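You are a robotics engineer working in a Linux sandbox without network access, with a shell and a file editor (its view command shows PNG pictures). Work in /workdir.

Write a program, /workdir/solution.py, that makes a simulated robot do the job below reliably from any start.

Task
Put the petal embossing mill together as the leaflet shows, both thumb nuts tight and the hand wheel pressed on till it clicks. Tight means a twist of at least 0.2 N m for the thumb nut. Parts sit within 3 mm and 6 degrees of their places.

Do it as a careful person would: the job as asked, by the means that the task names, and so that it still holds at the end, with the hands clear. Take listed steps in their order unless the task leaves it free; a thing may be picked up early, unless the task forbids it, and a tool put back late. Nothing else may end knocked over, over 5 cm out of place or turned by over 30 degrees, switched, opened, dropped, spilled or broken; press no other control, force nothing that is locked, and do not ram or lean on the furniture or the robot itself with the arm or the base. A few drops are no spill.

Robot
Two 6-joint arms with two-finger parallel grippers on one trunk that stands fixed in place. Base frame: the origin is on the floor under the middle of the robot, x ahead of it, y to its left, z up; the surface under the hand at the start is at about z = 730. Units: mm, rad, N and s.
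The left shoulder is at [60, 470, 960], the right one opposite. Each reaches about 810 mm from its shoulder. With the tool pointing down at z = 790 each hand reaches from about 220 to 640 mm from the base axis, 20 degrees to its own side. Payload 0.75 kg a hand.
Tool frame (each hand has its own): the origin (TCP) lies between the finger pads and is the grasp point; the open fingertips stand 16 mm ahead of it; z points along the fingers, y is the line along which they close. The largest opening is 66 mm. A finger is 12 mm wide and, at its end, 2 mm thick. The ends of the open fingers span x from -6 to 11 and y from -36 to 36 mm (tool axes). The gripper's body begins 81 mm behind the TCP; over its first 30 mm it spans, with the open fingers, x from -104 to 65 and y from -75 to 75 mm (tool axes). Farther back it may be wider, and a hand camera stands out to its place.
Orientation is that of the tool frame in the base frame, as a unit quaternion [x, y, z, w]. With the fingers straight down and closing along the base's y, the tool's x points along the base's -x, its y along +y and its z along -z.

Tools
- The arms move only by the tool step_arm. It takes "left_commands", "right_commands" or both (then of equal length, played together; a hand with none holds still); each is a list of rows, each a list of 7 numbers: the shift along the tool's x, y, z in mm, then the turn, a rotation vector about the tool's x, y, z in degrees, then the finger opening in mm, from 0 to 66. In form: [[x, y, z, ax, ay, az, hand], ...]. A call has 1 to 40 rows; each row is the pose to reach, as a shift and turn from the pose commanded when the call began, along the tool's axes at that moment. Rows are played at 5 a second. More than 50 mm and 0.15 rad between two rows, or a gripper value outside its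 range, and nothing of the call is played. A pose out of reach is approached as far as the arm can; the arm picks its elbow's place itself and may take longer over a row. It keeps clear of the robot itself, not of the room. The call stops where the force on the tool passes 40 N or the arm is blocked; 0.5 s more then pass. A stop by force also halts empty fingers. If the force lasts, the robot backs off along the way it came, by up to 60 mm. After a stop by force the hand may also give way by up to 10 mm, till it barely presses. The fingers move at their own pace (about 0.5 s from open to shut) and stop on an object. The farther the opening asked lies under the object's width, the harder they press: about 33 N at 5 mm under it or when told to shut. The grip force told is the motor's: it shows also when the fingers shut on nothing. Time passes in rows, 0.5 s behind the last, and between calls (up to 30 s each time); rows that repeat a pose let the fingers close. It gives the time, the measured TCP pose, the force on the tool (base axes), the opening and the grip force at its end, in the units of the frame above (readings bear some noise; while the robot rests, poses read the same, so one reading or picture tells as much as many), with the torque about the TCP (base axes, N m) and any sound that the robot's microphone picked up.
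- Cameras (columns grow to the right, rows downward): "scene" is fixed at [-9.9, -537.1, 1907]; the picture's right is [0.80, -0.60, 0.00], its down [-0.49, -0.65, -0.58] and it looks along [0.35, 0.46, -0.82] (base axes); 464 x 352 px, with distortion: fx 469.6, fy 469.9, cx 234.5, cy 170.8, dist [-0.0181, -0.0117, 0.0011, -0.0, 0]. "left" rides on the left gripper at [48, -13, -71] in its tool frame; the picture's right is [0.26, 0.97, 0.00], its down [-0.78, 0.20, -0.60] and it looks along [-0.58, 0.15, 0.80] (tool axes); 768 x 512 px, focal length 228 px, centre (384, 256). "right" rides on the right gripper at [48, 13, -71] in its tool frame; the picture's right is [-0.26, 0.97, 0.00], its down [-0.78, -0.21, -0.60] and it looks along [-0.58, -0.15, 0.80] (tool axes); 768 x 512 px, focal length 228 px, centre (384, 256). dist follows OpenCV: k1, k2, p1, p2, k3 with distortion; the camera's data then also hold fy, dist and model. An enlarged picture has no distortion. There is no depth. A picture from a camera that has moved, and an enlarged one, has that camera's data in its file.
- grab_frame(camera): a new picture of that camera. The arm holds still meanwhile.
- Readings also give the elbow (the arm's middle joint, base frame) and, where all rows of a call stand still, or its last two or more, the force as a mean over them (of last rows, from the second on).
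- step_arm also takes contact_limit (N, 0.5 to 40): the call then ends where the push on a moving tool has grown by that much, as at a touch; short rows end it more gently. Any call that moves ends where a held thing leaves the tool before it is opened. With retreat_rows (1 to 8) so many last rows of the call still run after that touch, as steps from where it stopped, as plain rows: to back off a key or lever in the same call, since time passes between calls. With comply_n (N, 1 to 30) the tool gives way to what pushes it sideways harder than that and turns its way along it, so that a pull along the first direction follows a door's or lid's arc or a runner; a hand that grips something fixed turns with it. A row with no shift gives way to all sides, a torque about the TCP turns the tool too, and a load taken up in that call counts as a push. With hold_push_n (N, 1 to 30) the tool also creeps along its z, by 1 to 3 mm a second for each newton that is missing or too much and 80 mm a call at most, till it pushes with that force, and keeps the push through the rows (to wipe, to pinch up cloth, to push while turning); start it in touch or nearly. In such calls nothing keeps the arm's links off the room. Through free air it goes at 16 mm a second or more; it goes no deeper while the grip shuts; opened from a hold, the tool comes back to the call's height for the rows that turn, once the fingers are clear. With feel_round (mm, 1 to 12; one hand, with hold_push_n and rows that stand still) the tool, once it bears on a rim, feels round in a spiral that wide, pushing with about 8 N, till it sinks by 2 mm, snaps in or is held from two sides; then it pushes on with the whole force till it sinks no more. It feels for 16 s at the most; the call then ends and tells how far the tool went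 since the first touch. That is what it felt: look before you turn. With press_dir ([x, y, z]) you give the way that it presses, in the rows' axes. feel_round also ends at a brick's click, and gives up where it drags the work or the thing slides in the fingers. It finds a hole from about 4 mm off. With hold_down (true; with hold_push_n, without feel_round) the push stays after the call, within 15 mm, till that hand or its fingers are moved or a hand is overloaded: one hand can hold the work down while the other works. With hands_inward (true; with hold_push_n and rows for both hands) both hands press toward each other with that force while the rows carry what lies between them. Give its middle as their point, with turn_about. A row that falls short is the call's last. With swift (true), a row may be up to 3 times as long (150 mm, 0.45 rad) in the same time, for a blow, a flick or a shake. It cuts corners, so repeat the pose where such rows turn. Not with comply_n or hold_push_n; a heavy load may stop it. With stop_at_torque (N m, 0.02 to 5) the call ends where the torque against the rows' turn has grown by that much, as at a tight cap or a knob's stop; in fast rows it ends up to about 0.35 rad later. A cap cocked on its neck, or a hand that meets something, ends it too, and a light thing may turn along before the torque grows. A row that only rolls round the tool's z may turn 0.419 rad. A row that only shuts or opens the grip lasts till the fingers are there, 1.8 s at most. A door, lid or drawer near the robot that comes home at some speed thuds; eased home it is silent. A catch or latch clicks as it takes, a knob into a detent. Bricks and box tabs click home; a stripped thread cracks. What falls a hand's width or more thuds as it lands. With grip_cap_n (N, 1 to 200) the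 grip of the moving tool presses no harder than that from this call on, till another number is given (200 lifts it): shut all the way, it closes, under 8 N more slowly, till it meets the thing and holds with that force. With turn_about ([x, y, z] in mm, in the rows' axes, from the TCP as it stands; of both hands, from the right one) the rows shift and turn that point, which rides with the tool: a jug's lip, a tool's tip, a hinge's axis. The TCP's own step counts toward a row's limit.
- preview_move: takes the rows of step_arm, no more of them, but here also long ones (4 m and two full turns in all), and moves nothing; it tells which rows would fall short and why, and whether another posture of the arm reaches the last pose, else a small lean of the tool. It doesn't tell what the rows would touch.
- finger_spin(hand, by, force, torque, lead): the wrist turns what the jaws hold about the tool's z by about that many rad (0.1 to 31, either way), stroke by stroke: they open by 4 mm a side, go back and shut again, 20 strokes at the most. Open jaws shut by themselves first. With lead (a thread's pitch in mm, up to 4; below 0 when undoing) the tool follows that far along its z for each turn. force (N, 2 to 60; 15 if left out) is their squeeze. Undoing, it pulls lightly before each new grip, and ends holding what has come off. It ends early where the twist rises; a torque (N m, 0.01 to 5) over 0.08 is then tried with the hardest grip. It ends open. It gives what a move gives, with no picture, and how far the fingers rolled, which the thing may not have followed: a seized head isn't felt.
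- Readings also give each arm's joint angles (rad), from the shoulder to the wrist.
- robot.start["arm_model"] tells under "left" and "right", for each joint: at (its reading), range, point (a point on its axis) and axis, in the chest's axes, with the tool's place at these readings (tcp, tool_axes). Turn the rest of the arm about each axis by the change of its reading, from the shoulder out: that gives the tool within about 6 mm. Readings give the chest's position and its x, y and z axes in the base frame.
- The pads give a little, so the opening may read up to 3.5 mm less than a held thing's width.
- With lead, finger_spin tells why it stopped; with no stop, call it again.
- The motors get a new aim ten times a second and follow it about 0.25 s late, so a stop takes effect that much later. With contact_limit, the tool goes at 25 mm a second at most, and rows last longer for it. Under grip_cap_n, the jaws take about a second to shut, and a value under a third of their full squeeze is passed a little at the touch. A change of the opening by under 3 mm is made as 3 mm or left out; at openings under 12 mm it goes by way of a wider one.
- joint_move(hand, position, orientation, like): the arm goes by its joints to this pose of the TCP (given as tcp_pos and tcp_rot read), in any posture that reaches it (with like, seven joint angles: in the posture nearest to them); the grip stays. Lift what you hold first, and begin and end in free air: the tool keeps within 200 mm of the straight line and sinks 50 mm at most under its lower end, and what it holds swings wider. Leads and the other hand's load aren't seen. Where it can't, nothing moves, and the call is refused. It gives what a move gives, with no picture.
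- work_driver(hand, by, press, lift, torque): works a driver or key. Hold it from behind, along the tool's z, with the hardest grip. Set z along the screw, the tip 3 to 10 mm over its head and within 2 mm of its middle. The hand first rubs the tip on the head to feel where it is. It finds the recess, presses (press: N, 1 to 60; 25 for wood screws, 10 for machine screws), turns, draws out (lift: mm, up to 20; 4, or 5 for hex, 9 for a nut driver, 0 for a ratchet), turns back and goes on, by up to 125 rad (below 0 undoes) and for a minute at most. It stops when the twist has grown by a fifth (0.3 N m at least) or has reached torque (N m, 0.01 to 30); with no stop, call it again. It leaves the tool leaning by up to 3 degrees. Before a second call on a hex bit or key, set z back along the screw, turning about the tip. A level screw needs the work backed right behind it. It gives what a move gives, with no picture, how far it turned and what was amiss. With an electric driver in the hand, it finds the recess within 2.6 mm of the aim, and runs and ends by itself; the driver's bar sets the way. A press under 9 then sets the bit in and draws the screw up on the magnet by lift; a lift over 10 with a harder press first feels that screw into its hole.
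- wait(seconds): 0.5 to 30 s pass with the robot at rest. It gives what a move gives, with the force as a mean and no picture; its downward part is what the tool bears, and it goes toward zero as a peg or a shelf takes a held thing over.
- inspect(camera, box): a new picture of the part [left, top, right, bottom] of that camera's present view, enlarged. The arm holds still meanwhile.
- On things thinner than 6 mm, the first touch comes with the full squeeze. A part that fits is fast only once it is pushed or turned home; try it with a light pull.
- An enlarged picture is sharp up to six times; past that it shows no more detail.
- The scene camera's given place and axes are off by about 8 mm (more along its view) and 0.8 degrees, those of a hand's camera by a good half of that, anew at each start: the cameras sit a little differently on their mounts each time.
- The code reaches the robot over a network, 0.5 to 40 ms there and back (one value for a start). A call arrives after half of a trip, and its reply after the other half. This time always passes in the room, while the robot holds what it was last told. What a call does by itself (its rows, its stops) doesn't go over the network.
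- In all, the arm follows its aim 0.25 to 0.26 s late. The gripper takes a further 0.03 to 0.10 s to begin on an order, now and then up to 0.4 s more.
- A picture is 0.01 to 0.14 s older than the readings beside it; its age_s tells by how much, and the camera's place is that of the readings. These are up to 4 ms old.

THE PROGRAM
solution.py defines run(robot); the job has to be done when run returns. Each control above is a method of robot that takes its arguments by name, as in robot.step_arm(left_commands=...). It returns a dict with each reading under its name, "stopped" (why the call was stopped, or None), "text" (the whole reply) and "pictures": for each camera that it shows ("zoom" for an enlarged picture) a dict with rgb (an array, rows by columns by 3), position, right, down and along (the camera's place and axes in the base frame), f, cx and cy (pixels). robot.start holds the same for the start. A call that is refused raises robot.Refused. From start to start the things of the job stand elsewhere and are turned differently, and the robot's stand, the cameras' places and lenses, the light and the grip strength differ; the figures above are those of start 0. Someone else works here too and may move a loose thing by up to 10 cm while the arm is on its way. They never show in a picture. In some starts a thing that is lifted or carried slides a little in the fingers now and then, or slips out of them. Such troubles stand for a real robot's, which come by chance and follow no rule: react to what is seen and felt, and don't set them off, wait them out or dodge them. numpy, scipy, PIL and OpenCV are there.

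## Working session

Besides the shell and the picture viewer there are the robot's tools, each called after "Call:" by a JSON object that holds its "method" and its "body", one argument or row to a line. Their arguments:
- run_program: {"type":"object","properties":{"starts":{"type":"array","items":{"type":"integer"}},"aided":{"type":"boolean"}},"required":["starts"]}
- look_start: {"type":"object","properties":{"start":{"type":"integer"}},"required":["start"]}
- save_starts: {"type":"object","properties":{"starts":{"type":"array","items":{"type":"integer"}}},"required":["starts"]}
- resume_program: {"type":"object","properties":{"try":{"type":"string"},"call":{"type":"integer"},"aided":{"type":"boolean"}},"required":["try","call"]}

Start 0 reads:
time_s: 0.0
left_tcp_pos: [351.5, 228.1, 1079.9]
left_tcp_rot: [0.0, 1.0, 0.004, -0.004]
left_ft_force: [-0.3, -0.6, -0.7]
left_wrist_torque: [-0.04, -0.01, -0.04]
left_opening: 65.9
left_finger_force: 0.1
left_joint angles: [0.693, 0.077, 0.0, 1.41, -0.002, 1.667, 0.693]
left_elbow: [123.1, 417.1, 1255.1]
right_tcp_pos: [352.6, -33.6, 993.7]
right_tcp_rot: [-0.001, 1.0, -0.006, -0.004]
right_ft_force: [-0.8, 0.6, -1.3]
right_wrist_torque: [-0.02, 0.07, -0.04]
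right_opening: 65.9
right_finger_force: 0.0
right_joint angles: [0.981, 0.654, 0.0, 0.81, 0.0, 1.693, 0.979]
right_elbow: [188.1, -279.0, 1162.0]
chest position: [-0.0, -0.1, 960.2]
chest axes: [[1.0, 0.0, 0.0], [0.0, 1.0, 0.0], [0.0, 0.0, 1.0]]
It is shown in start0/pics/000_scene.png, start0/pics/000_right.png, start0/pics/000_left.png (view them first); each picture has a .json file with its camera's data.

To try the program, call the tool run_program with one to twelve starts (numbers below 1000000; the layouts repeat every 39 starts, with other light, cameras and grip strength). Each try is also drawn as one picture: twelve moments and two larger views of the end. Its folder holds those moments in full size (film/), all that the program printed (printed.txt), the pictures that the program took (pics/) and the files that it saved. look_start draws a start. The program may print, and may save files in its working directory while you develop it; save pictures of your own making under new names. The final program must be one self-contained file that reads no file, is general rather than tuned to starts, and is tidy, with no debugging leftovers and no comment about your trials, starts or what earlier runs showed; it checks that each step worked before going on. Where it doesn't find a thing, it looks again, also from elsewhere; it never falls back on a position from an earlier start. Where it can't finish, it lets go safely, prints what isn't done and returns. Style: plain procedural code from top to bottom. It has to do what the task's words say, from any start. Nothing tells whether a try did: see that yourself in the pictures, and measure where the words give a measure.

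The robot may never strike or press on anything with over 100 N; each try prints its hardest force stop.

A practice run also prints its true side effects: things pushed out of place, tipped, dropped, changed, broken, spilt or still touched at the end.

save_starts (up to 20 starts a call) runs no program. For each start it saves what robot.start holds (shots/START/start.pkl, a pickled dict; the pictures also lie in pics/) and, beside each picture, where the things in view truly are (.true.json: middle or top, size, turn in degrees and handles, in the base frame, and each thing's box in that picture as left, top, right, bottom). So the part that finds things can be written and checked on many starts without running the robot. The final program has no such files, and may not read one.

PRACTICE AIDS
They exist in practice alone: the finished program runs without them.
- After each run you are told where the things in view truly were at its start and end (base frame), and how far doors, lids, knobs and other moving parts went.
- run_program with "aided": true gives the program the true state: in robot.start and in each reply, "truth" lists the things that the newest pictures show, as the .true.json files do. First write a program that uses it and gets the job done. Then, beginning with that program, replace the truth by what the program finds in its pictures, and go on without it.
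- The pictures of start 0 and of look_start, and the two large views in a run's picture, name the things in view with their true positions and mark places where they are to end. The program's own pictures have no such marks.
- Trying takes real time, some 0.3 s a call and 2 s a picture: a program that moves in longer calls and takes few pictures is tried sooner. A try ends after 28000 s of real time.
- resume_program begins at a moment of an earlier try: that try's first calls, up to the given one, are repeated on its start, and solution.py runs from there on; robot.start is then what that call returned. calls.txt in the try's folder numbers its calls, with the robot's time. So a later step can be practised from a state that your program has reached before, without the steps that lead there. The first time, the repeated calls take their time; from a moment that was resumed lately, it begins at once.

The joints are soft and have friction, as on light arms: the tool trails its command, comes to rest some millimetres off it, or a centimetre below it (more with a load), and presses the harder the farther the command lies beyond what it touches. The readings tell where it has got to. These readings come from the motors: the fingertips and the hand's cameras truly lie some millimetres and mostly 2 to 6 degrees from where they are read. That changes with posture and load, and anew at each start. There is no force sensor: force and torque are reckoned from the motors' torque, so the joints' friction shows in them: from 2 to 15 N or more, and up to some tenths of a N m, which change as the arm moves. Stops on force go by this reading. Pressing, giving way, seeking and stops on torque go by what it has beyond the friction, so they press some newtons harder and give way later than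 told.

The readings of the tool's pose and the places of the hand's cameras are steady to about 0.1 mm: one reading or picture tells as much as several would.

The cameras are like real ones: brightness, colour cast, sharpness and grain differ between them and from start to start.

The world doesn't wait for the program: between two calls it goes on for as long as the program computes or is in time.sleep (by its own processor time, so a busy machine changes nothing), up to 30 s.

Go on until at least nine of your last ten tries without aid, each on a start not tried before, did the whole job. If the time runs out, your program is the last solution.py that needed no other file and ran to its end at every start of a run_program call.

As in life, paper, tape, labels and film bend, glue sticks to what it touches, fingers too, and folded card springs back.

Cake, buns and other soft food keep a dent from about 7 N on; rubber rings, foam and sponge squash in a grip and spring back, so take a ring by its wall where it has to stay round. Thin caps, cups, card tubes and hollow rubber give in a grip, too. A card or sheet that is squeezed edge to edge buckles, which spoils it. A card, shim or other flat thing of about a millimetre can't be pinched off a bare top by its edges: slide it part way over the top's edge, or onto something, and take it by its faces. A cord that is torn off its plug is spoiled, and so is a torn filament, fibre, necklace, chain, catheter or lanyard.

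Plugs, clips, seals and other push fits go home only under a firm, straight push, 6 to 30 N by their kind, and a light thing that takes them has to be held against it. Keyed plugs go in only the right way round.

```bash
cd /workdir; ls -laR . | head -50; cat start0/pics/*.json; nproc; free -g; python3 -V
```

```text
.:
total 16
drwxr-xr-x  4 agent agent 4096 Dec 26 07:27 .
drwxr-xr-x 22 root  root  4096 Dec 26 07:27 ..
drwxr-xr-x  2 agent agent 4096 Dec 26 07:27 pics
drwxr-xr-x  3 agent agent 4096 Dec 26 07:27 start0

./pics:
total 8
drwxr-xr-x 2 agent agent 4096 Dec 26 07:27 .
drwxr-xr-x 4 agent agent 4096 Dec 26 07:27 ..

./start0:
total 12
drwxr-xr-x 3 agent agent 4096 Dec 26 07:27 .
drwxr-xr-x 4 agent agent 4096 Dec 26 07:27 ..
drwxr-xr-x 2 agent agent 4096 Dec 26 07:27 pics

./start0/pics:
total 1244
drwxr-xr-x 2 agent agent   4096 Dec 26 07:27 .
drwxr-xr-x 3 agent agent   4096 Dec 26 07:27 ..
-rw-r--r-- 1 agent agent    195 Jan  1  1970 000_left.json
-rw-r--r-- 1 agent agent 529789 Jan  1  1970 000_left.png
-rw-r--r-- 1 agent agent    197 Jan  1  1970 000_right.json
-rw-r--r-- 1 agent agent 445783 Jan  1  1970 000_right.png
-rw-r--r-- 1 agent agent    273 Jan  1  1970 000_scene.json
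-rw-r--r-- 1 agent agent 273300 Jan  1  1970 000_scene.png
{"position": [304.4, 214.8, 1151.0], "right": [-0.2549, 0.9669, 0.0112], "down": [0.7808, 0.199, 0.5923], "along": [0.5705, 0.1597, -0.8057], "f": 227.7, "cx": 384.0, "cy": 256.0, "age_s": 0.031}{"position": [305.2, -19.2, 1064.4], "right": [0.2548, 0.9669, -0.0146], "down": [0.7804, -0.1967, 0.5935], "along": [0.571, -0.1625, -0.8047], "f": 227.7, "cx": 384.0, "cy": 256.0, "age_s": 0.025}{"position": [-9.9, -537.1, 1907.0], "right": [0.7966, -0.6045, 0.0], "down": [-0.4946, -0.6517, -0.5751], "along": [0.3477, 0.4581, -0.8181], "f": 469.6, "cx": 234.5, "cy": 170.8, "fy": 469.9, "dist": [-0.0181, -0.0117, 0.0011, -0.0, 0], "model": "radial", "age_s": 0.036}2
               total        used        free      shared  buff/cache   available
Mem:               3           0           3           0           0           3
Swap:              0           0           0
Python 3.13.15
```

View /workdir/start0/pics/000_scene.png

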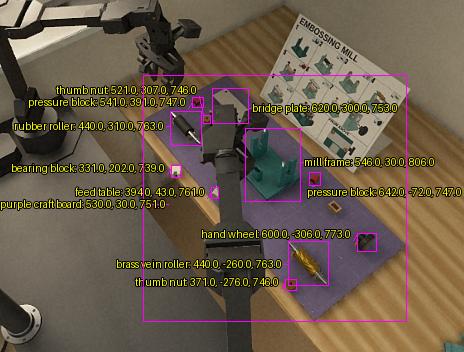

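View /workdir/start0/pics/000_right.png

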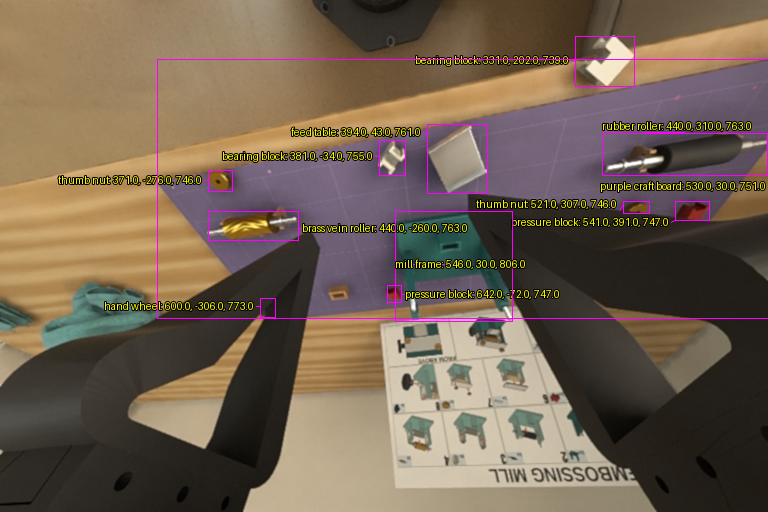

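View /workdir/start0/pics/000_left.png

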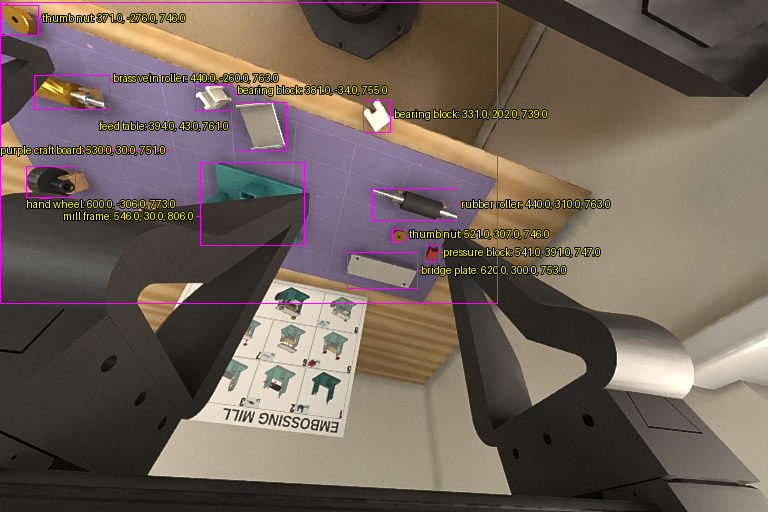

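Call:
{"method": "save_starts", "body": {
  "starts": [0,1,2,3,4,5,6,7,8,9,10,11,12,13,14,15,16,17,18,19]
}}

```text
shots/0: start.pkl, pics/000_scene.true.json, pics/000_right.true.json, pics/000_left.true.json
shots/1: start.pkl, pics/000_scene.true.json, pics/000_right.true.json, pics/000_left.true.json
shots/2: start.pkl, pics/000_scene.true.json, pics/000_right.true.json, pics/000_left.true.json
shots/3: start.pkl, pics/000_scene.true.json, pics/000_right.true.json, pics/000_left.true.json
shots/4: start.pkl, pics/000_scene.true.json, pics/000_right.true.json, pics/000_left.true.json
shots/5: start.pkl, pics/000_scene.true.json, pics/000_right.true.json, pics/000_left.true.json
shots/6: start.pkl, pics/000_scene.true.json, pics/000_right.true.json, pics/000_left.true.json
shots/7: start.pkl, pics/000_scene.true.json, pics/000_right.true.json, pics/000_left.true.json
shots/8: start.pkl, pics/000_scene.true.json, pics/000_right.true.json, pics/000_left.true.json
shots/9: start.pkl, pics/000_scene.true.json, pics/000_right.true.json, pics/000_left.true.json
shots/10: start.pkl, pics/000_scene.true.json, pics/000_right.true.json, pics/000_left.true.json
shots/11: start.pkl, pics/000_scene.true.json, pics/000_right.true.json, pics/000_left.true.json
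shots/12: start.pkl, pics/000_scene.true.json, pics/000_right.true.json, pics/000_left.true.json
shots/13: start.pkl, pics/000_scene.true.json, pics/000_right.true.json, pics/000_left.true.json
shots/14: start.pkl, pics/000_scene.true.json, pics/000_right.true.json, pics/000_left.true.json
shots/15: start.pkl, pics/000_scene.true.json, pics/000_right.true.json, pics/000_left.true.json
shots/16: start.pkl, pics/000_scene.true.json, pics/000_right.true.json, pics/000_left.true.json
shots/17: start.pkl, pics/000_scene.true.json, pics/000_right.true.json, pics/000_left.true.json
shots/18: start.pkl, pics/000_scene.true.json, pics/000_right.true.json, pics/000_left.true.json
shots/19: start.pkl, pics/000_scene.true.json, pics/000_right.true.json, pics/000_left.true.json
```

```bash
cd /workdir; ls shots | head -30; ls -la shots/0 shots/0/pics; cat shots/0/pics/*scene*.true.json; python3 -c "
import pickle
d=pickle.load(open('shots/0/start.pkl','rb'))
for k,v in d.items():
    if k!='pictures': print(k,v)
"; pip list 2>/dev/null; which gcc g++ cc clang
```

```text
0
1
10
11
12
13
14
15
16
17
18
19
2
3
4
5
6
7
8
9
shots/0:
total 2800
drwxr-xr-x  3 agent agent    4096 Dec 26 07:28 .
drwxr-xr-x 22 agent agent    4096 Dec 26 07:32 ..
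drwxr-xr-x  2 agent agent    4096 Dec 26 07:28 pics
-rw-r--r--  1 agent agent 2854063 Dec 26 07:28 start.pkl

shots/0/pics:
total 1260
drwxr-xr-x 2 agent agent   4096 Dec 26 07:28 .
drwxr-xr-x 3 agent agent   4096 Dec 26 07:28 ..
-rw-r--r-- 1 agent agent    195 Jan  1  1970 000_left.json
-rw-r--r-- 1 agent agent 535831 Jan  1  1970 000_left.png
-rw-r--r-- 1 agent agent   2223 Jan  1  1970 000_left.true.json
-rw-r--r-- 1 agent agent    197 Jan  1  1970 000_right.json
-rw-r--r-- 1 agent agent 449075 Jan  1  1970 000_right.png
-rw-r--r-- 1 agent agent   2235 Jan  1  1970 000_right.true.json
-rw-r--r-- 1 agent agent    273 Jan  1  1970 000_scene.json
-rw-r--r-- 1 agent agent 268333 Jan  1  1970 000_scene.png
-rw-r--r-- 1 agent agent   2235 Jan  1  1970 000_scene.true.json
{"time_s": 0.0, "things": [{"name": "rubber roller", "centre": [440.0, 310.0, 763.0], "size": [33.0, 33.0, 165.0], "yaw": 104.0, "tilt": 90, "foot_top_z": [746.0, 779.0], "box": [170, 111, 201, 145]}, {"name": "brass vein roller", "centre": [440.0, -260.0, 763.0], "size": [33.0, 33.0, 146.0], "yaw": -170.0, "tilt": 90, "foot_top_z": [746.0, 779.0], "box": [288, 241, 328, 285]}, {"name": "bearing block", "centre": [331.0, 202.0, 739.0], "size": [19.0, 28.0, 33.0], "yaw": -74.0, "tilt": 90, "foot_top_z": [730.0, 749.0], "box": [171, 165, 181, 177]}, {"name": "pressure block", "centre": [541.0, 391.0, 747.0], "size": [19.0, 28.0, 16.0], "yaw": -86.0, "tilt": 0, "foot_top_z": [739.0, 755.0], "box": [192, 97, 203, 107]}, {"name": "bearing block", "centre": [381.0, -34.0, 755.0], "size": [19.0, 28.0, 33.0], "yaw": 42.0, "tilt": 0, "foot_top_z": [739.0, 772.0]}, {"name": "pressure block", "centre": [642.0, -72.0, 747.0], "size": [19.0, 28.0, 16.0], "yaw": 106.0, "tilt": 0, "foot_top_z": [739.0, 755.0], "box": [309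, 172, 320, 185]}, {"name": "bridge plate", "centre": [620.0, 300.0, 753.0], "size": [152.0, 56.0, 8.0], "yaw": -90.0, "tilt": 0, "foot_top_z": [749.0, 757.0], "box": [212, 88, 248, 123]}, {"name": "feed table", "centre": [394.0, 43.0, 761.0], "size": [58.0, 50.0, 44.0], "yaw": -158.0, "tilt": 0, "foot_top_z": [739.0, 783.0], "box": [211, 187, 218, 198]}, {"name": "thumb nut", "centre": [521.0, 307.0, 746.0], "size": [27.0, 27.0, 15.0], "yaw": 137.0, "tilt": 0, "foot_top_z": [739.0, 754.0], "box": [203, 115, 210, 123]}, {"name": "thumb nut", "centre": [371.0, -276.0, 746.0], "size": [27.0, 27.0, 15.0], "yaw": -31.0, "tilt": 0, "foot_top_z": [739.0, 754.0], "box": [285, 279, 296, 290]}, {"name": "hand wheel", "centre": [600.0, -306.0, 773.0], "size": [55.0, 55.0, 32.0], "yaw": 90.0, "tilt": 92, "foot_top_z": [745.0, 801.0], "box": [357, 233, 376, 251]}, {"name": "mill frame", "centre": [546.0, 30.0, 806.0], "size": [152.0, 128.0, 135.0], "yaw": -90.0, "tilt": 0, "foot_top_z": [739.0, 874.0], "box": [245, 128, 300, 201]}, {"name": "purple craft board", "centre": [530.0, 30.0, 751.0], "size": [820.0, 340.0, 43.0], "yaw": -90.0, "tilt": 0, "foot_top_z": [730.0, 773.0], "box": [143, 75, 406, 321]}]}stopped None
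text time_s: 0.0
left_tcp_pos: [351.5, 228.1, 1079.9]
left_tcp_rot: [0.0, 1.0, 0.004, -0.004]
left_ft_force: [-0.3, -0.6, -0.7]
left_wrist_torque: [-0.04, -0.01, -0.04]
left_opening: 65.9
left_finger_force: 0.1
left_joint angles: [0.693, 0.077, 0.0, 1.41, -0.002, 1.667, 0.693]
left_elbow: [123.1, 417.1, 1255.1]
right_tcp_pos: [352.6, -33.6, 993.7]
right_tcp_rot: [-0.001, 1.0, -0.006, -0.004]
right_ft_force: [-0.8, 0.6, -1.3]
right_wrist_torque: [-0.02, 0.07, -0.04]
right_opening: 65.9
right_finger_force: 0.0
right_joint angles: [0.981, 0.654, 0.0, 0.81, 0.0, 1.693, 0.979]
right_elbow: [188.1, -279.0, 1162.0]
chest position: [-0.0, -0.1, 960.2]
chest axes: [[1.0, 0.0, 0.0], [0.0, 1.0, 0.0], [0.0, 0.0, 1.0]]
time_s 0.0
left_tcp_pos [351.5, 228.1, 1079.9]
left_tcp_rot [0.0, 1.0, 0.004, -0.004]
left_ft_force [-0.3, -0.6, -0.7]
left_wrist_torque [-0.04, -0.01, -0.04]
left_opening 65.9
left_finger_force 0.1
left_joint angles [0.693, 0.077, 0.0, 1.41, -0.002, 1.667, 0.693]
left_elbow [123.1, 417.1, 1255.1]
right_tcp_pos [352.6, -33.6, 993.7]
right_tcp_rot [-0.001, 1.0, -0.006, -0.004]
right_ft_force [-0.8, 0.6, -1.3]
right_wrist_torque [-0.02, 0.07, -0.04]
right_opening 65.9
right_finger_force 0.0
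right_joint angles [0.981, 0.654, 0.0, 0.81, 0.0, 1.693, 0.979]
right_elbow [188.1, -279.0, 1162.0]
chest position [-0.0, -0.1, 960.2]
chest axes [[1.0, 0.0, 0.0], [0.0, 1.0, 0.0], [0.0, 0.0, 1.0]]
arm_model {'left': {'at': [0.69342, 0.07645, 0.0, 1.4111, -0.0014, 1.66696, 0.69202], 'range': [[-3.05433, 3.05433], [-1.81514, 1.22173], [0.0, 0.0], [0.03491, 3.10669], [-3.05433, 3.05433], [-1.8326, 2.19911], [-3.05433, 3.05433]], 'point': [[60.0, 470.0, -48.0], [60.0, 470.0, 0.0], [60.0, 470.0, 0.0], [123.3, 417.4, 294.6], [276.6, 290.0, 311.2], [353.2, 226.3, 319.5], [352.3, 227.3, 214.8]], 'axis': [[0.0, 0.0, -1.0], [0.6392, 0.7691, 0.0], [0.0, 0.0, 0.0], [0.6392, 0.7691, 0.0], [-0.7664, 0.6369, -0.0832], [0.6391, 0.7691, 0.0013], [0.0091, -0.0093, 0.9999]], 'slides': [False, False, False, False, False, False, False], 'tcp': [351.5, 228.2, 119.8], 'tool_axes': [[-1.0, 0.0004, 0.0083], [0.0005, 1.0, 0.0093], [-0.0083, 0.0093, -0.9999]]}, 'right': {'at': [0.98088, 0.6552, 0.0, 0.80948, 0.0, 1.69262, 0.97843], 'range': [[-3.05433, 3.05433], [-1.81514, 1.22173], [0.0, 0.0], [0.03491, 3.10669], [-3.05433, 3.05433], [-1.8326, 2.19911], [-3.05433, 3.05433]], 'point': [[60.0, -470.0, -48.1], [60.0, -470.0, 0.0], [60.0, -470.0, 0.0], [188.0, -278.9, 201.6], [298.6, -113.6, 222.8], [353.9, -31.0, 233.4], [353.0, -32.4, 128.7]], 'axis': [[0.0, 0.0, 1.0], [-0.8309, 0.5564, 0.0], [0.0, 0.0, 0.0], [-0.8309, 0.5564, 0.0], [0.5532, 0.8263, 0.106], [-0.8309, 0.5564, 0.0], [-0.0087, -0.013, -0.9999]], 'slides': [False, False, False, False, False, False, False], 'tcp': [352.3, -33.6, 33.7], 'tool_axes': [[-1.0, -0.0016, 0.008], [-0.0017, 0.9999, -0.013], [-0.0079, -0.013, -0.9999]]}}which: no gcc in (/usr/local/sbin:/usr/local/bin:/usr/sbin:/usr/bin:/sbin:/bin)
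which: no g++ in (/usr/local/sbin:/usr/local/bin:/usr/sbin:/usr/bin:/sbin:/bin)
which: no cc in (/usr/local/sbin:/usr/local/bin:/usr/sbin:/usr/bin:/sbin:/bin)
which: no clang in (/usr/local/sbin:/usr/local/bin:/usr/sbin:/usr/bin:/sbin:/bin)
```

```bash
cd /workdir; python3 - <<'E'
import json,glob
import numpy as np, cv2, scipy, PIL
print(np.__version__, cv2.__version__, scipy.__version__, PIL.__version__)
for s in range(20):
    th={}
    for c in ['scene','left','right']:
        for t in json.load(open(f'shots/{s}/pics/000_{c}.true.json'))['things']:
            th[(t['name'],tuple(t['centre']))]=t
    print('---',s)
    for k in sorted(th):
        t=th[k]; print('  ',t['name'],t['centre'],t['size'],t['yaw'],t['tilt'],t['foot_top_z'], {a:b for a,b in t.items() if a not in('name','centre','size','yaw','tilt','foot_top_z','box')})
    if s>7: break
ims=[cv2.imread(f'shots/{s}/pics/000_scene.png') for s in range(20)]
print([i.shape for i in ims])
ims=[cv2.resize(i,(464,352)) for i in ims]
cv2.imwrite('/tmp/m.png',np.vstack([np.hstack(ims[i*4:i*4+4]) for i in range(5)]))
E
python3 -c "help('modules')" 2>/dev/null | tail -90 | tr -s ' \n' ' '
```

```text
2.3.5 4.12.0 1.16.1 12.3.0
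--- 0
   bearing block [331.0, 202.0, 739.0] [19.0, 28.0, 33.0] -74.0 90 [730.0, 749.0] {}
   bearing block [381.0, -34.0, 755.0] [19.0, 28.0, 33.0] 42.0 0 [739.0, 772.0] {}
   brass vein roller [440.0, -260.0, 763.0] [33.0, 33.0, 146.0] -170.0 90 [746.0, 779.0] {}
   bridge plate [620.0, 300.0, 753.0] [152.0, 56.0, 8.0] -90.0 0 [749.0, 757.0] {}
   feed table [394.0, 43.0, 761.0] [58.0, 50.0, 44.0] -158.0 0 [739.0, 783.0] {}
   hand wheel [600.0, -306.0, 773.0] [55.0, 55.0, 32.0] 90.0 92 [745.0, 801.0] {}
   mill frame [546.0, 30.0, 806.0] [152.0, 128.0, 135.0] -90.0 0 [739.0, 874.0] {}
   pressure block [541.0, 391.0, 747.0] [19.0, 28.0, 16.0] -86.0 0 [739.0, 755.0] {}
   pressure block [642.0, -72.0, 747.0] [19.0, 28.0, 16.0] 106.0 0 [739.0, 755.0] {}
   purple craft board [530.0, 30.0, 751.0] [820.0, 340.0, 43.0] -90.0 0 [730.0, 773.0] {}
   rubber roller [440.0, 310.0, 763.0] [33.0, 33.0, 165.0] 104.0 90 [746.0, 779.0] {}
   thumb nut [371.0, -276.0, 746.0] [27.0, 27.0, 15.0] -31.0 0 [739.0, 754.0] {}
   thumb nut [521.0, 307.0, 746.0] [27.0, 27.0, 15.0] 137.0 0 [739.0, 754.0] {}
--- 1
   bearing block [289.0, 15.0, 739.0] [19.0, 28.0, 33.0] 122.0 90 [730.0, 749.0] {}
   bearing block [349.0, 140.0, 755.0] [19.0, 28.0, 33.0] -121.0 0 [739.0, 772.0] {}
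   brass vein roller [390.0, -210.0, 763.0] [33.0, 33.0, 146.0] 177.0 90 [746.0, 779.0] {}
   bridge plate [570.0, 350.0, 753.0] [152.0, 56.0, 8.0] -90.0 0 [749.0, 757.0] {}
   feed table [599.0, -128.0, 761.0] [58.0, 50.0, 44.0] 30.0 0 [739.0, 783.0] {}
   hand wheel [550.0, -256.0, 773.0] [55.0, 55.0, 32.0] 90.0 92 [745.0, 801.0] {}
   mill frame [496.0, 80.0, 806.0] [152.0, 128.0, 135.0] -90.0 0 [739.0, 874.0] {}
   pressure block [328.0, 298.0, 747.0] [19.0, 28.0, 16.0] 21.0 0 [739.0, 755.0] {}
   pressure block [586.0, -309.0, 747.0] [19.0, 28.0, 16.0] 21.0 0 [739.0, 755.0] {}
   purple craft board [480.0, 80.0, 751.0] [820.0, 340.0, 43.0] -90.0 0 [730.0, 773.0] {}
   rubber roller [390.0, 360.0, 763.0] [33.0, 33.0, 165.0] 126.0 90 [746.0, 779.0] {}
   thumb nut [392.0, -61.0, 746.0] [27.0, 27.0, 15.0] 126.0 0 [739.0, 754.0] {}
   thumb nut [462.0, 203.0, 746.0] [27.0, 27.0, 15.0] -171.0 0 [739.0, 754.0] {}
--- 2
   bearing block [465.0, -366.0, 755.0] [19.0, 28.0, 33.0] 74.0 0 [739.0, 772.0] {}
   bearing block [572.0, 13.0, 744.0] [19.0, 28.0, 33.0] -97.0 90 [730.0, 758.0] {}
   brass vein roller [290.0, -260.0, 763.0] [33.0, 33.0, 146.0] 178.0 90 [746.0, 779.0] {}
   bridge plate [470.0, 300.0, 753.0] [152.0, 56.0, 8.0] -90.0 0 [749.0, 757.0] {}
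   embossing mill leaflet [707.0, 79.0, 863.0] [420.0, 193.0, 265.0] -99.0 0 [730.0, 995.0] {}
   feed table [497.0, -200.0, 761.0] [58.0, 50.0, 44.0] -56.0 0 [739.0, 783.0] {}
   hand wheel [450.0, -306.0, 773.0] [55.0, 55.0, 32.0] 90.0 92 [745.0, 801.0] {}
   mill frame [396.0, 30.0, 806.0] [152.0, 128.0, 135.0] -90.0 0 [739.0, 874.0] {}
   pressure block [224.0, -100.0, 747.0] [19.0, 28.0, 16.0] 74.0 0 [739.0, 755.0] {}
   pressure block [505.0, -7.0, 747.0] [19.0, 28.0, 16.0] -61.0 0 [739.0, 755.0] {}
   purple craft board [380.0, 30.0, 751.0] [820.0, 340.0, 43.0] -90.0 0 [730.0, 773.0] {}
   rubber roller [290.0, 310.0, 763.0] [33.0, 33.0, 165.0] 138.0 90 [746.0, 779.0] {}
   thumb nut [356.0, 200.0, 746.0] [27.0, 27.0, 15.0] 78.0 0 [739.0, 754.0] {}
   thumb nut [499.0, -53.0, 746.0] [27.0, 27.0, 15.0] 109.0 0 [739.0, 754.0] {}
--- 3
   bearing block [296.0, 37.0, 751.0] [19.0, 28.0, 33.0] -57.0 21 [730.0, 773.0] {}
   bearing block [540.0, -368.0, 755.0] [19.0, 28.0, 33.0] -18.0 0 [739.0, 772.0] {}
   brass vein roller [390.0, -260.0, 763.0] [33.0, 33.0, 146.0] 173.0 90 [746.0, 779.0] {}
   bridge plate [570.0, 300.0, 753.0] [152.0, 56.0, 8.0] -90.0 0 [749.0, 757.0] {}
   feed table [477.0, -255.0, 761.0] [58.0, 50.0, 44.0] 9.0 0 [739.0, 783.0] {}
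   hand wheel [550.0, -306.0, 773.0] [55.0, 55.0, 32.0] 90.0 92 [745.0, 801.0] {}
   mill frame [496.0, 30.0, 806.0] [152.0, 128.0, 135.0] -90.0 0 [739.0, 874.0] {}
   pressure block [437.0, 404.0, 747.0] [19.0, 28.0, 16.0] -14.0 0 [739.0, 755.0] {}
   pressure block [623.0, -80.0, 747.0] [19.0, 28.0, 16.0] 99.0 0 [739.0, 755.0] {}
   purple craft board [480.0, 30.0, 751.0] [820.0, 340.0, 43.0] -90.0 0 [730.0, 773.0] {}
   rubber roller [390.0, 311.0, 763.0] [33.0, 33.0, 165.0] 125.0 90 [746.0, 779.0] {}
   thumb nut [465.0, 144.0, 746.0] [27.0, 27.0, 15.0] -178.0 0 [739.0, 754.0] {}
   thumb nut [485.0, -163.0, 746.0] [27.0, 27.0, 15.0] 176.0 0 [739.0, 754.0] {}
--- 4
   bearing block [287.0, 191.0, 755.0] [19.0, 28.0, 33.0] -123.0 0 [739.0, 772.0] {}
   bearing block [526.0, 237.0, 755.0] [19.0, 28.0, 33.0] 0.0 0 [739.0, 772.0] {}
   brass vein roller [290.0, -110.0, 763.0] [33.0, 33.0, 146.0] 179.0 90 [746.0, 779.0] {}
   bridge plate [470.0, 450.0, 753.0] [152.0, 56.0, 8.0] -90.0 0 [749.0, 757.0] {}
   embossing mill leaflet [699.0, 97.0, 863.0] [420.0, 193.0, 265.0] -97.0 0 [730.0, 995.0] {}
   feed table [505.0, -59.0, 761.0] [58.0, 50.0, 44.0] 178.0 0 [739.0, 783.0] {}
   hand wheel [450.0, -156.0, 773.0] [55.0, 55.0, 32.0] 90.0 92 [745.0, 801.0] {}
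   mill frame [396.0, 180.0, 806.0] [152.0, 128.0, 135.0] -90.0 0 [739.0, 874.0] {}
   pressure block [190.0, 175.0, 739.0] [19.0, 28.0, 16.0] 139.0 90 [730.0, 749.0] {}
   pressure block [350.0, -114.0, 747.0] [19.0, 28.0, 16.0] 93.0 0 [739.0, 755.0] {}
   purple craft board [380.0, 180.0, 751.0] [820.0, 340.0, 43.0] -90.0 0 [730.0, 773.0] {}
   rubber roller [290.0, 460.0, 763.0] [33.0, 33.0, 165.0] 140.0 90 [746.0, 779.0] {}
   thumb nut [366.0, 296.0, 746.0] [27.0, 27.0, 15.0] -71.0 0 [739.0, 754.0] {}
   thumb nut [525.0, 174.0, 746.0] [27.0, 27.0, 15.0] -45.0 0 [739.0, 754.0] {}
--- 5
   bearing block [469.0, -352.0, 755.0] [19.0, 28.0, 33.0] -41.0 0 [739.0, 772.0] {}
   bearing block [481.0, 141.0, 755.0] [19.0, 28.0, 33.0] 158.0 0 [739.0, 772.0] {}
   brass vein roller [340.0, -260.0, 763.0] [33.0, 33.0, 146.0] 176.0 90 [746.0, 779.0] {}
   bridge plate [520.0, 300.0, 753.0] [152.0, 56.0, 8.0] -90.0 0 [749.0, 757.0] {}
   feed table [530.0, -123.0, 761.0] [58.0, 50.0, 44.0] -107.0 0 [739.0, 783.0] {}
   hand wheel [500.0, -306.0, 773.0] [55.0, 55.0, 32.0] 90.0 92 [745.0, 801.0] {}
   mill frame [446.0, 30.0, 806.0] [152.0, 128.0, 135.0] -90.0 0 [739.0, 874.0] {}
   pressure block [382.0, 178.0, 747.0] [19.0, 28.0, 16.0] -36.0 0 [739.0, 755.0] {}
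   pressure block [554.0, 29.0, 747.0] [19.0, 28.0, 16.0] 45.0 0 [739.0, 755.0] {}
   purple craft board [430.0, 30.0, 751.0] [820.0, 340.0, 43.0] -90.0 0 [730.0, 773.0] {}
   rubber roller [340.0, 310.0, 763.0] [33.0, 33.0, 165.0] 136.0 90 [746.0, 779.0] {}
   thumb nut [401.0, -338.0, 746.0] [27.0, 27.0, 15.0] -80.0 0 [739.0, 754.0] {}
   thumb nut [529.0, 192.0, 746.0] [27.0, 27.0, 15.0] 54.0 0 [739.0, 754.0] {}
--- 6
   bearing block [345.0, -43.0, 755.0] [19.0, 28.0, 33.0] 105.0 0 [739.0, 772.0] {}
   bearing block [596.0, -194.0, 755.0] [19.0, 28.0, 33.0] -19.0 0 [739.0, 772.0] {}
   brass vein roller [340.0, -260.0, 763.0] [33.0, 33.0, 146.0] 166.0 90 [746.0, 779.0] {}
   bridge plate [520.0, 300.0, 753.0] [152.0, 56.0, 8.0] -90.0 0 [749.0, 757.0] {}
   embossing mill leaflet [772.0, 31.0, 863.0] [420.0, 193.0, 265.0] -88.0 0 [730.0, 995.0] {}
   feed table [580.0, -265.0, 761.0] [58.0, 50.0, 44.0] -75.0 0 [739.0, 783.0] {}
   hand wheel [500.0, -306.0, 773.0] [55.0, 55.0, 32.0] 90.0 92 [745.0, 801.0] {}
   mill frame [446.0, 30.0, 806.0] [152.0, 128.0, 135.0] -90.0 0 [739.0, 874.0] {}
   pressure block [298.0, 101.0, 747.0] [19.0, 28.0, 16.0] -39.0 0 [739.0, 755.0] {}
   pressure block [480.0, -98.0, 747.0] [19.0, 28.0, 16.0] -179.0 0 [739.0, 755.0] {}
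   purple craft board [430.0, 30.0, 751.0] [820.0, 340.0, 43.0] -90.0 0 [730.0, 773.0] {}
   rubber roller [340.0, 311.0, 763.0] [33.0, 33.0, 165.0] 126.0 90 [746.0, 779.0] {}
   thumb nut [350.0, -363.0, 746.0] [27.0, 27.0, 15.0] 24.0 0 [739.0, 754.0] {}
   thumb nut [391.0, -82.0, 746.0] [27.0, 27.0, 15.0] -8.0 0 [739.0, 754.0] {}
--- 7
   bearing block [441.0, 380.0, 755.0] [19.0, 28.0, 33.0] -82.0 0 [739.0, 772.0] {}
   bearing block [444.0, -100.0, 755.0] [19.0, 28.0, 33.0] 45.0 0 [739.0, 772.0] {}
   brass vein roller [340.0, -260.0, 763.0] [33.0, 33.0, 146.0] -173.0 90 [746.0, 779.0] {}
   bridge plate [520.0, 300.0, 753.0] [152.0, 56.0, 8.0] -90.0 0 [749.0, 757.0] {}
   embossing mill leaflet [742.0, -21.0, 863.0] [420.0, 193.0, 265.0] -86.0 0 [730.0, 995.0] {}
   feed table [336.0, 34.0, 761.0] [58.0, 50.0, 44.0] -9.0 0 [739.0, 783.0] {}
   hand wheel [500.0, -306.0, 773.0] [55.0, 55.0, 32.0] 90.0 92 [745.0, 801.0] {}
   mill frame [446.0, 30.0, 806.0] [152.0, 128.0, 135.0] -90.0 0 [739.0, 874.0] {}
   pressure block [392.0, 235.0, 747.0] [19.0, 28.0, 16.0] -61.0 0 [739.0, 755.0] {}
   pressure block [564.0, -294.0, 747.0] [19.0, 28.0, 16.0] -130.0 0 [739.0, 755.0] {}
   purple craft board [430.0, 30.0, 751.0] [820.0, 340.0, 43.0] -90.0 0 [730.0, 773.0] {}
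   rubber roller [340.0, 310.0, 763.0] [33.0, 33.0, 165.0] 124.0 90 [746.0, 779.0] {}
   thumb nut [280.0, 379.0, 746.0] [27.0, 27.0, 15.0] 40.0 0 [739.0, 754.0] {}
   thumb nut [578.0, -197.0, 746.0] [27.0, 27.0, 15.0] 38.0 0 [739.0, 754.0] {}
--- 8
   bearing block [509.0, -287.0, 755.0] [19.0, 28.0, 33.0] -52.0 0 [739.0, 772.0] {}
   bearing block [541.0, 289.0, 755.0] [19.0, 28.0, 33.0] 149.0 0 [739.0, 772.0] {}
   brass vein roller [290.0, -260.0, 763.0] [33.0, 33.0, 146.0] -180.0 90 [746.0, 779.0] {}
   bridge plate [470.0, 300.0, 753.0] [152.0, 56.0, 8.0] -90.0 0 [749.0, 757.0] {}
   embossing mill leaflet [711.0, 29.0, 863.0] [420.0, 193.0, 265.0] -85.0 0 [730.0, 995.0] {}
   feed table [487.0, -94.0, 761.0] [58.0, 50.0, 44.0] -171.0 0 [739.0, 783.0] {}
   hand wheel [450.0, -306.0, 773.0] [55.0, 55.0, 32.0] 90.0 92 [745.0, 801.0] {}
   mill frame [396.0, 30.0, 806.0] [152.0, 128.0, 135.0] -90.0 0 [739.0, 874.0] {}
   pressure block [241.0, -120.0, 747.0] [19.0, 28.0, 16.0] 28.0 0 [739.0, 755.0] {}
   pressure block [330.0, 137.0, 747.0] [19.0, 28.0, 16.0] -84.0 0 [739.0, 755.0] {}
   purple craft board [380.0, 30.0, 751.0] [820.0, 340.0, 43.0] -90.0 0 [730.0, 773.0] {}
   rubber roller [290.0, 311.0, 763.0] [33.0, 33.0, 165.0] 138.0 90 [746.0, 779.0] {}
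   thumb nut [296.0, 44.0, 746.0] [27.0, 27.0, 15.0] 155.0 0 [739.0, 754.0] {}
   thumb nut [513.0, 81.0, 746.0] [27.0, 27.0, 15.0] 58.0 0 [739.0, 754.0] {}
[(352, 464, 3), (352, 464, 3), (352, 464, 3), (352, 464, 3), (352, 464, 3), (352, 464, 3), (352, 464, 3), (352, 464, 3), (352, 464, 3), (352, 464, 3), (352, 464, 3), (352, 464, 3), (352, 464, 3), (352, 464, 3), (352, 464, 3), (352, 464, 3), (352, 464, 3), (352, 464, 3), (352, 464, 3), (352, 464, 3)]
 Please wait a moment while I gather a list of all available modules... OpenGL _stat fcntl readline PIL _statistics filecmp reprlib __future__ _string fileinput resource __hello__ _strptime fnmatch rlcompleter __phello__ _struct fractions robot_link _abc _suggestions fsspec runpy _aix_support _symtable ftplib sched _android_support _sysconfig functools scipy _apple_support _sysconfigdata__linux_x86_64-linux-gnu gc secrets _ast _testbuffer genericpath select _asyncio _testcapi getopt selectors _bisect _testclinic getpass shelve _blake2 _testclinic_limited gettext shlex _bz2 _testexternalinspection glfw shutil _codecs _testimportmultiple glob signal _codecs_cn _testinternalcapi graphlib site _codecs_hk _testlimitedcapi grp smtplib _codecs_iso2022 _testmultiphase gzip socket _codecs_jp _testsinglephase hashlib socketserver _codecs_kr _thread heapq sqlite3 _codecs_tw _threading_local hmac sre_compile _collections _tokenize html sre_constants _collections_abc _tracemalloc http sre_parse _colorize _typing idlelib ssl _compat_pickle _uuid imaplib stat _compression _warnings importlib statistics _contextvars _weakref importlib_resources string _csv _weakrefset inspect stringprep _ctypes _xxtestfuzz io struct _ctypes_test _zoneinfo ipaddress subprocess _curses abc itertools symtable _curses_panel absl json sys _datetime antigravity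 keyword sysconfig _dbm argparse linecache syslog _decimal array locale tabnanny _elementtree ast logging tarfile _functools asyncio lzma tempfile _gdbm atexit mailbox termios _hashlib base64 marshal test _heapq bdb math textwrap _imp binascii mimetypes this _interpchannels bisect mmap threading _interpqueues builtins modulefinder time _interpreters bz2 mujoco timeit _io cProfile multiprocessing tkinter _ios_support calendar netrc token _json cmath ntpath tokenize _locale cmd nturl2path tomllib _lsprof code numbers trace _lzma codecs numpy traceback _markupbase codeop opcode tracemalloc _md5 collections operator tty _multibytecodec colorsys optparse turtle _multiprocessing compileall os turtledemo _opcode concurrent pathlib types _opcode_metadata configparser pdb typing _operator contextlib pickle typing_extensions _osx_support contextvars pickletools unicodedata _pickle copy pkgutil unittest _posixshmem copyreg platform urllib _posixsubprocess csv plistlib uuid _py_abc ctypes poplib venv _pydatetime curses posix warnings _pydecimal cv2 posixpath wave _pyio dataclasses pprint weakref _pylong datetime profile webbrowser _pyrepl dbm pstats wsgiref _queue decimal pty xml _random difflib pwd xmlrpc _sha1 dis py_compile xxlimited _sha2 doctest pyclbr xxlimited_35 _sha3 email pydoc xxsubtype _signal encodings pydoc_data zipapp _sitebuiltins ensurepip pyexpat zipfile _socket enum queue zipimport _sqlite3 errno quopri zipp _sre etils random zlib _ssl faulthandler re zoneinfo Enter any module name to get more help. Or, type "modules spam" to search for modules whose name or summary contain the string "spam". 
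```

View /tmp/m.png

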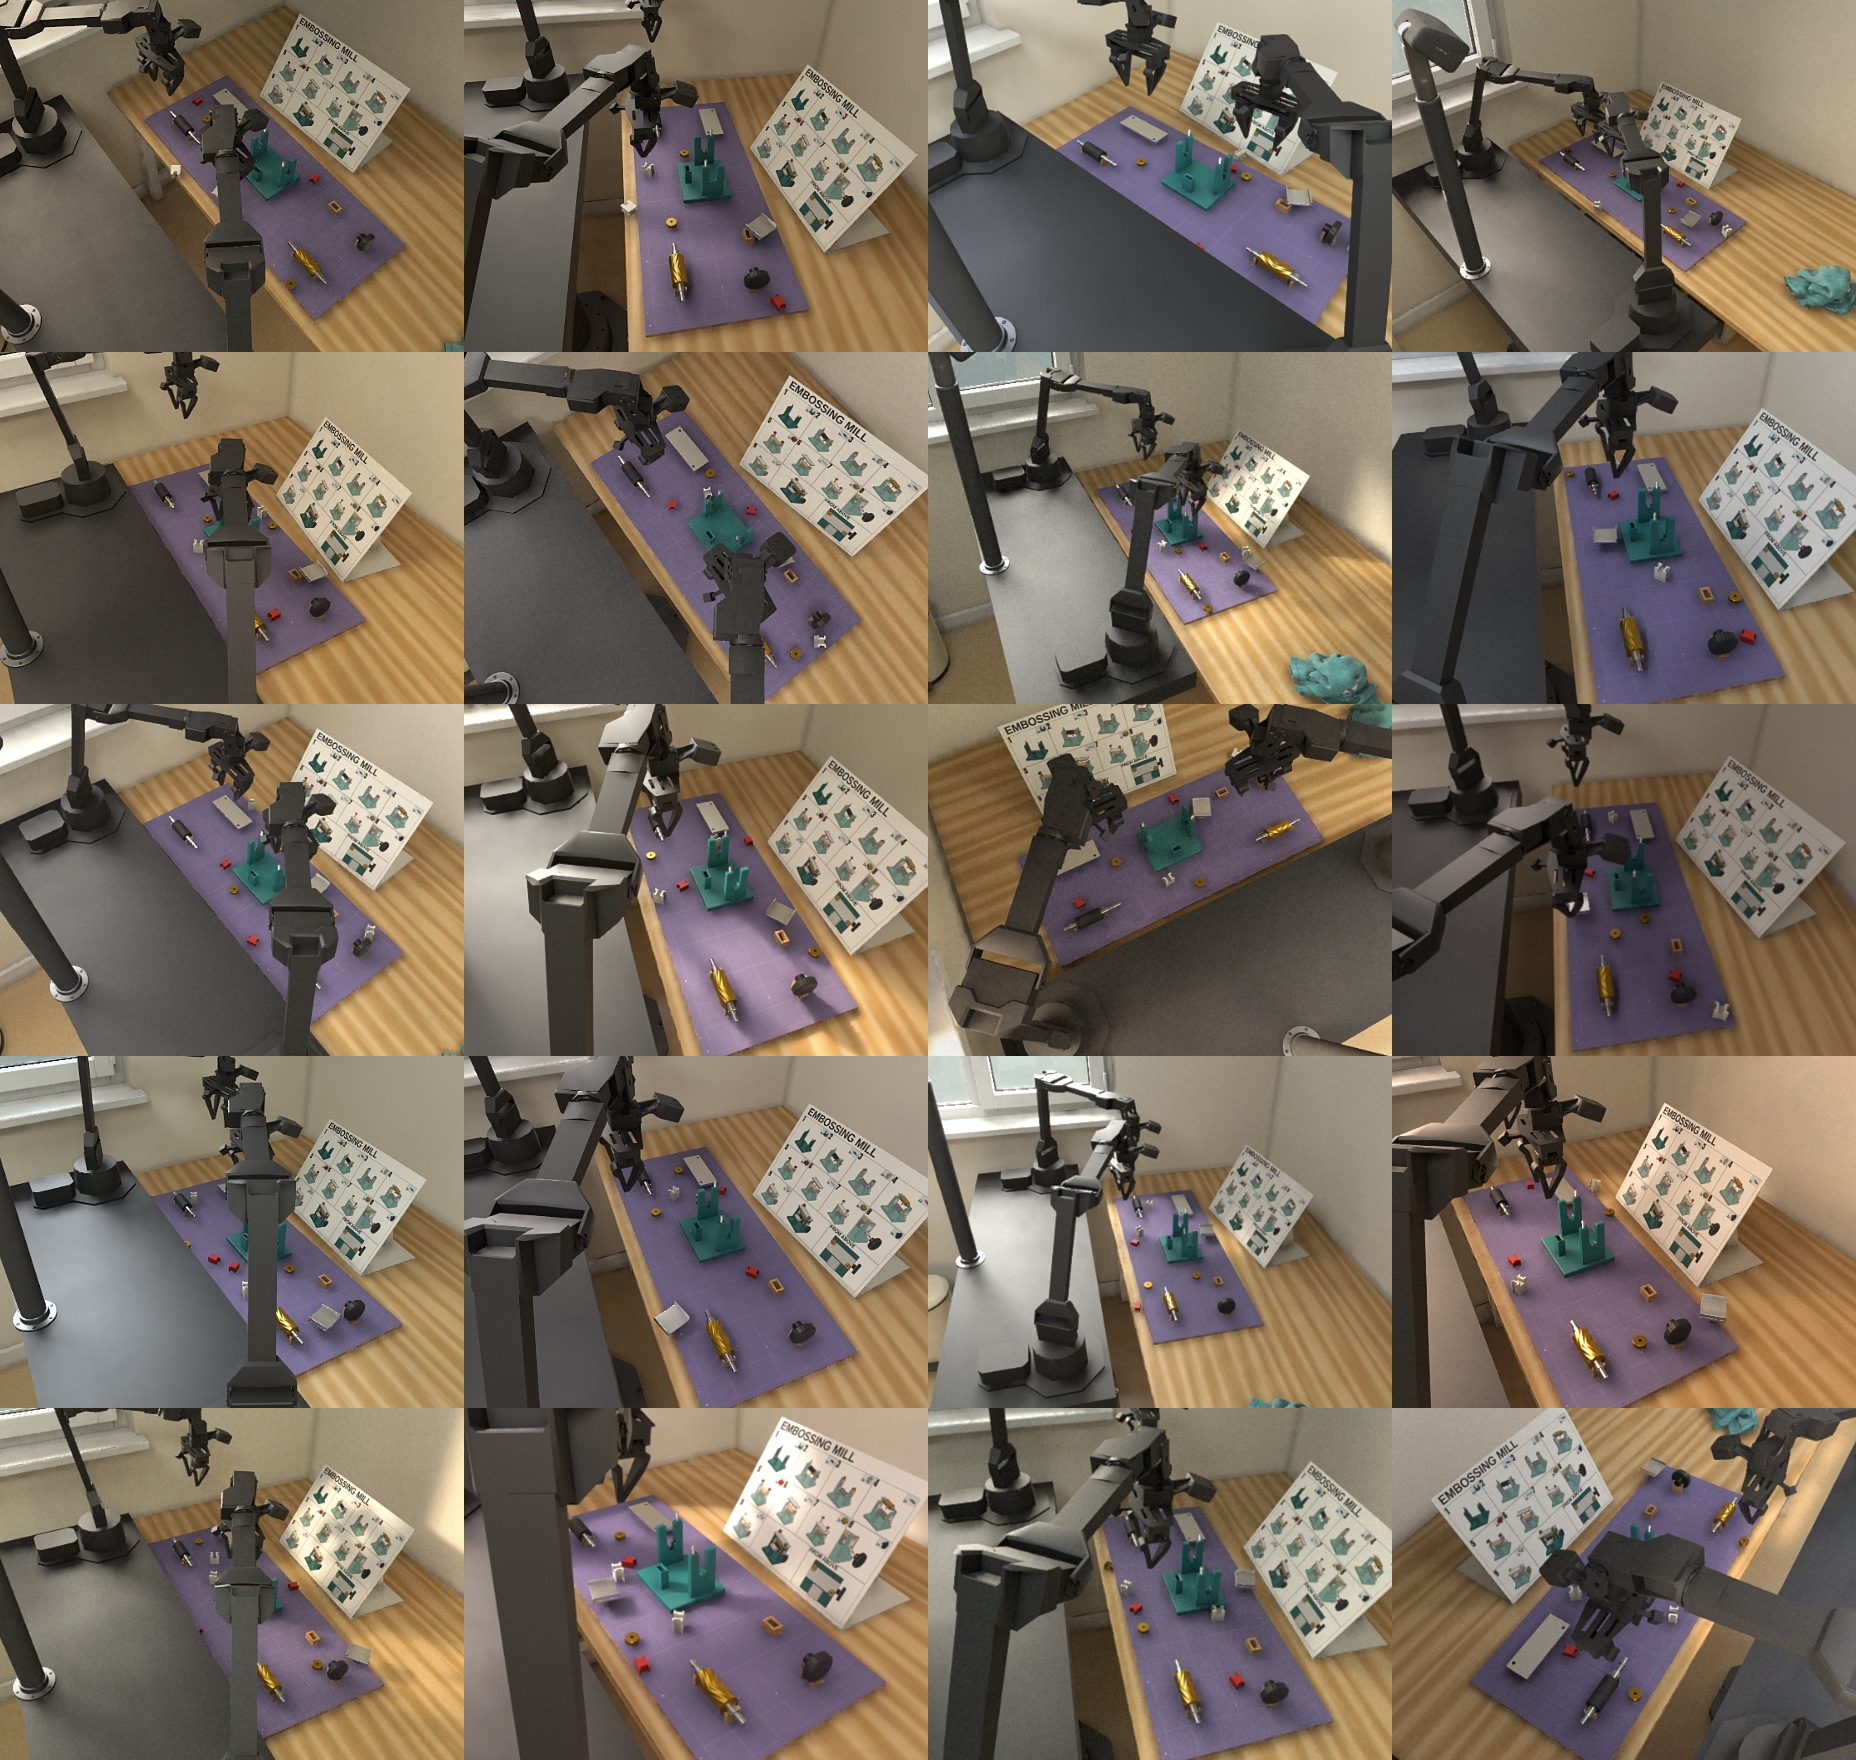

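```bash
cd /workdir; cat > solution.py <<'E'
import numpy as np, pickle
def run(robot):
    r = robot.inspect(camera='scene', box=[240,5,420,175])
    print(r['text'])
    for box in ([275,35,345,95],[325,55,395,115],[255,70,325,130],[305,85,375,150],[280,105,360,170]):
        r = robot.inspect(camera='scene', box=box)
    r = robot.inspect(camera='right', box=[375,310,640,495])
    print(r['text'], {k:(v if k!='rgb' else v.shape) for k,v in r['pictures']['zoom'].items()})
    r = robot.inspect(camera='left', box=[170,280,380,440])
    r = robot.step_arm(left_commands=[[0,0,-10,0,0,0,66]])
    print(r['text'], r.keys(), r['pictures'].keys())
E
```

```text
(no output)
```

Call:
{"method": "run_program", "body": {
  "starts": [0]
}}

```text
start 0: the program ran to its end; ended at 1 s after 9 calls; force stops 0; side effects: none; picture: runs/002_start0/film.png
truly, at the start (base frame, mm): rubber roller middle [440.0, 310.0, 763.0], turned 104.0 degrees; brass vein roller middle [440.0, -260.0, 763.0], turned -170.0 degrees; bearing block middle [331.0, 202.0, 739.0], turned -74.0 degrees; pressure block middle [541.0, 391.0, 747.0], turned -86.0 degrees; bearing block middle [381.0, -34.0, 755.0], turned 42.0 degrees; pressure block middle [642.0, -72.0, 747.0], turned 106.0 degrees; bridge plate middle [620.0, 300.0, 753.0], turned -90.0 degrees; feed table middle [394.0, 43.0, 761.0], turned -158.0 degrees; thumb nut middle [521.0, 307.0, 746.0], turned 137.0 degrees; thumb nut middle [371.0, -276.0, 746.0], turned -31.0 degrees; hand wheel middle [600.0, -306.0, 773.0], turned 90.0 degrees; mill frame middle [546.0, 30.0, 806.0], turned -90.0 degrees; purple craft board middle [530.0, 30.0, 751.0], turned -90.0 degrees
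truly, at the end (base frame, mm): rubber roller middle [440.0, 310.0, 763.0], turned 104.0 degrees; brass vein roller middle [440.0, -260.0, 763.0], turned -170.0 degrees; bearing block middle [331.0, 202.0, 739.0], turned -74.0 degrees; pressure block middle [541.0, 391.0, 747.0], turned -86.0 degrees; bearing block middle [381.0, -34.0, 755.0], turned 42.0 degrees; pressure block middle [642.0, -72.0, 747.0], turned 106.0 degrees; bridge plate middle [620.0, 300.0, 753.0], turned -90.0 degrees; feed table middle [394.0, 43.0, 761.0], turned -158.0 degrees; thumb nut middle [521.0, 307.0, 746.0], turned 137.0 degrees; thumb nut middle [371.0, -276.0, 746.0], turned -31.0 degrees; hand wheel middle [600.0, -306.0, 773.0], turned 90.0 degrees; mill frame middle [546.0, 30.0, 806.0], turned -90.0 degrees; purple craft board middle [530.0, 30.0, 751.0], turned -90.0 degrees
2.07 times; it has an f, cx and cy of its own
2.77 times; it has an f, cx and cy of its own {'position': array([ 305.2,  -19.2, 1064.4]), 'right': array([ 0.2548,  0.9669, -0.0146]), 'down': array([ 0.7804, -0.1967,  0.5935]), 'along': array([ 0.571 , -0.1625, -0.8047]), 'f': 630.1, 'cx': 42.2, 'cy': -149.4, 'age_s': 0.032, 'rgb': (512, 768, 3)}
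time_s: 0.9
left_tcp_pos: [350.4, 228.9, 1088.9]
left_tcp_rot: [0.0, 1.0, 0.005, -0.005]
left_ft_force: [-7.8, 7.0, -8.2]
left_wrist_torque: [-0.19, -0.19, 0.0]
left_opening: 65.9
left_finger_force: 0.1
left_joint angles: [0.693, 0.077, 0.0, 1.381, -0.002, 1.7, 0.691]
left_elbow: [123.1, 417.1, 1255.1]
right_tcp_pos: [352.6, -33.6, 993.6]
right_tcp_rot: [-0.001, 1.0, -0.007, -0.004]
right_ft_force: [2.2, 3.9, 1.6]
right_wrist_torque: [0.01, 0.11, -0.03]
right_opening: 65.9
right_finger_force: 0.1
right_joint angles: [0.981, 0.654, 0.0, 0.81, 0.0, 1.693, 0.979]
right_elbow: [188.1, -279.0, 1162.0]
left joints allow a turn about the tool's z of: [3.665, -2.269]
chest position: [-0.0, -0.1, 960.2]
chest axes: [[1.0, 0.0, 0.0], [0.0, 1.0, 0.0], [0.0, 0.0, 1.0]] dict_keys(['stopped', 'text', 'time_s', 'left_tcp_pos', 'left_tcp_rot', 'left_ft_force', 'left_wrist_torque', 'left_opening', 'left_finger_force', 'left_joint angles', 'left_elbow', 'right_tcp_pos', 'right_tcp_rot', 'right_ft_force', 'right_wrist_torque', 'right_opening', 'right_finger_force', 'right_joint angles', 'right_elbow', "left joints allow a turn about the tool's z of", 'chest position', 'chest axes', 'pictures']) dict_keys([])
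```

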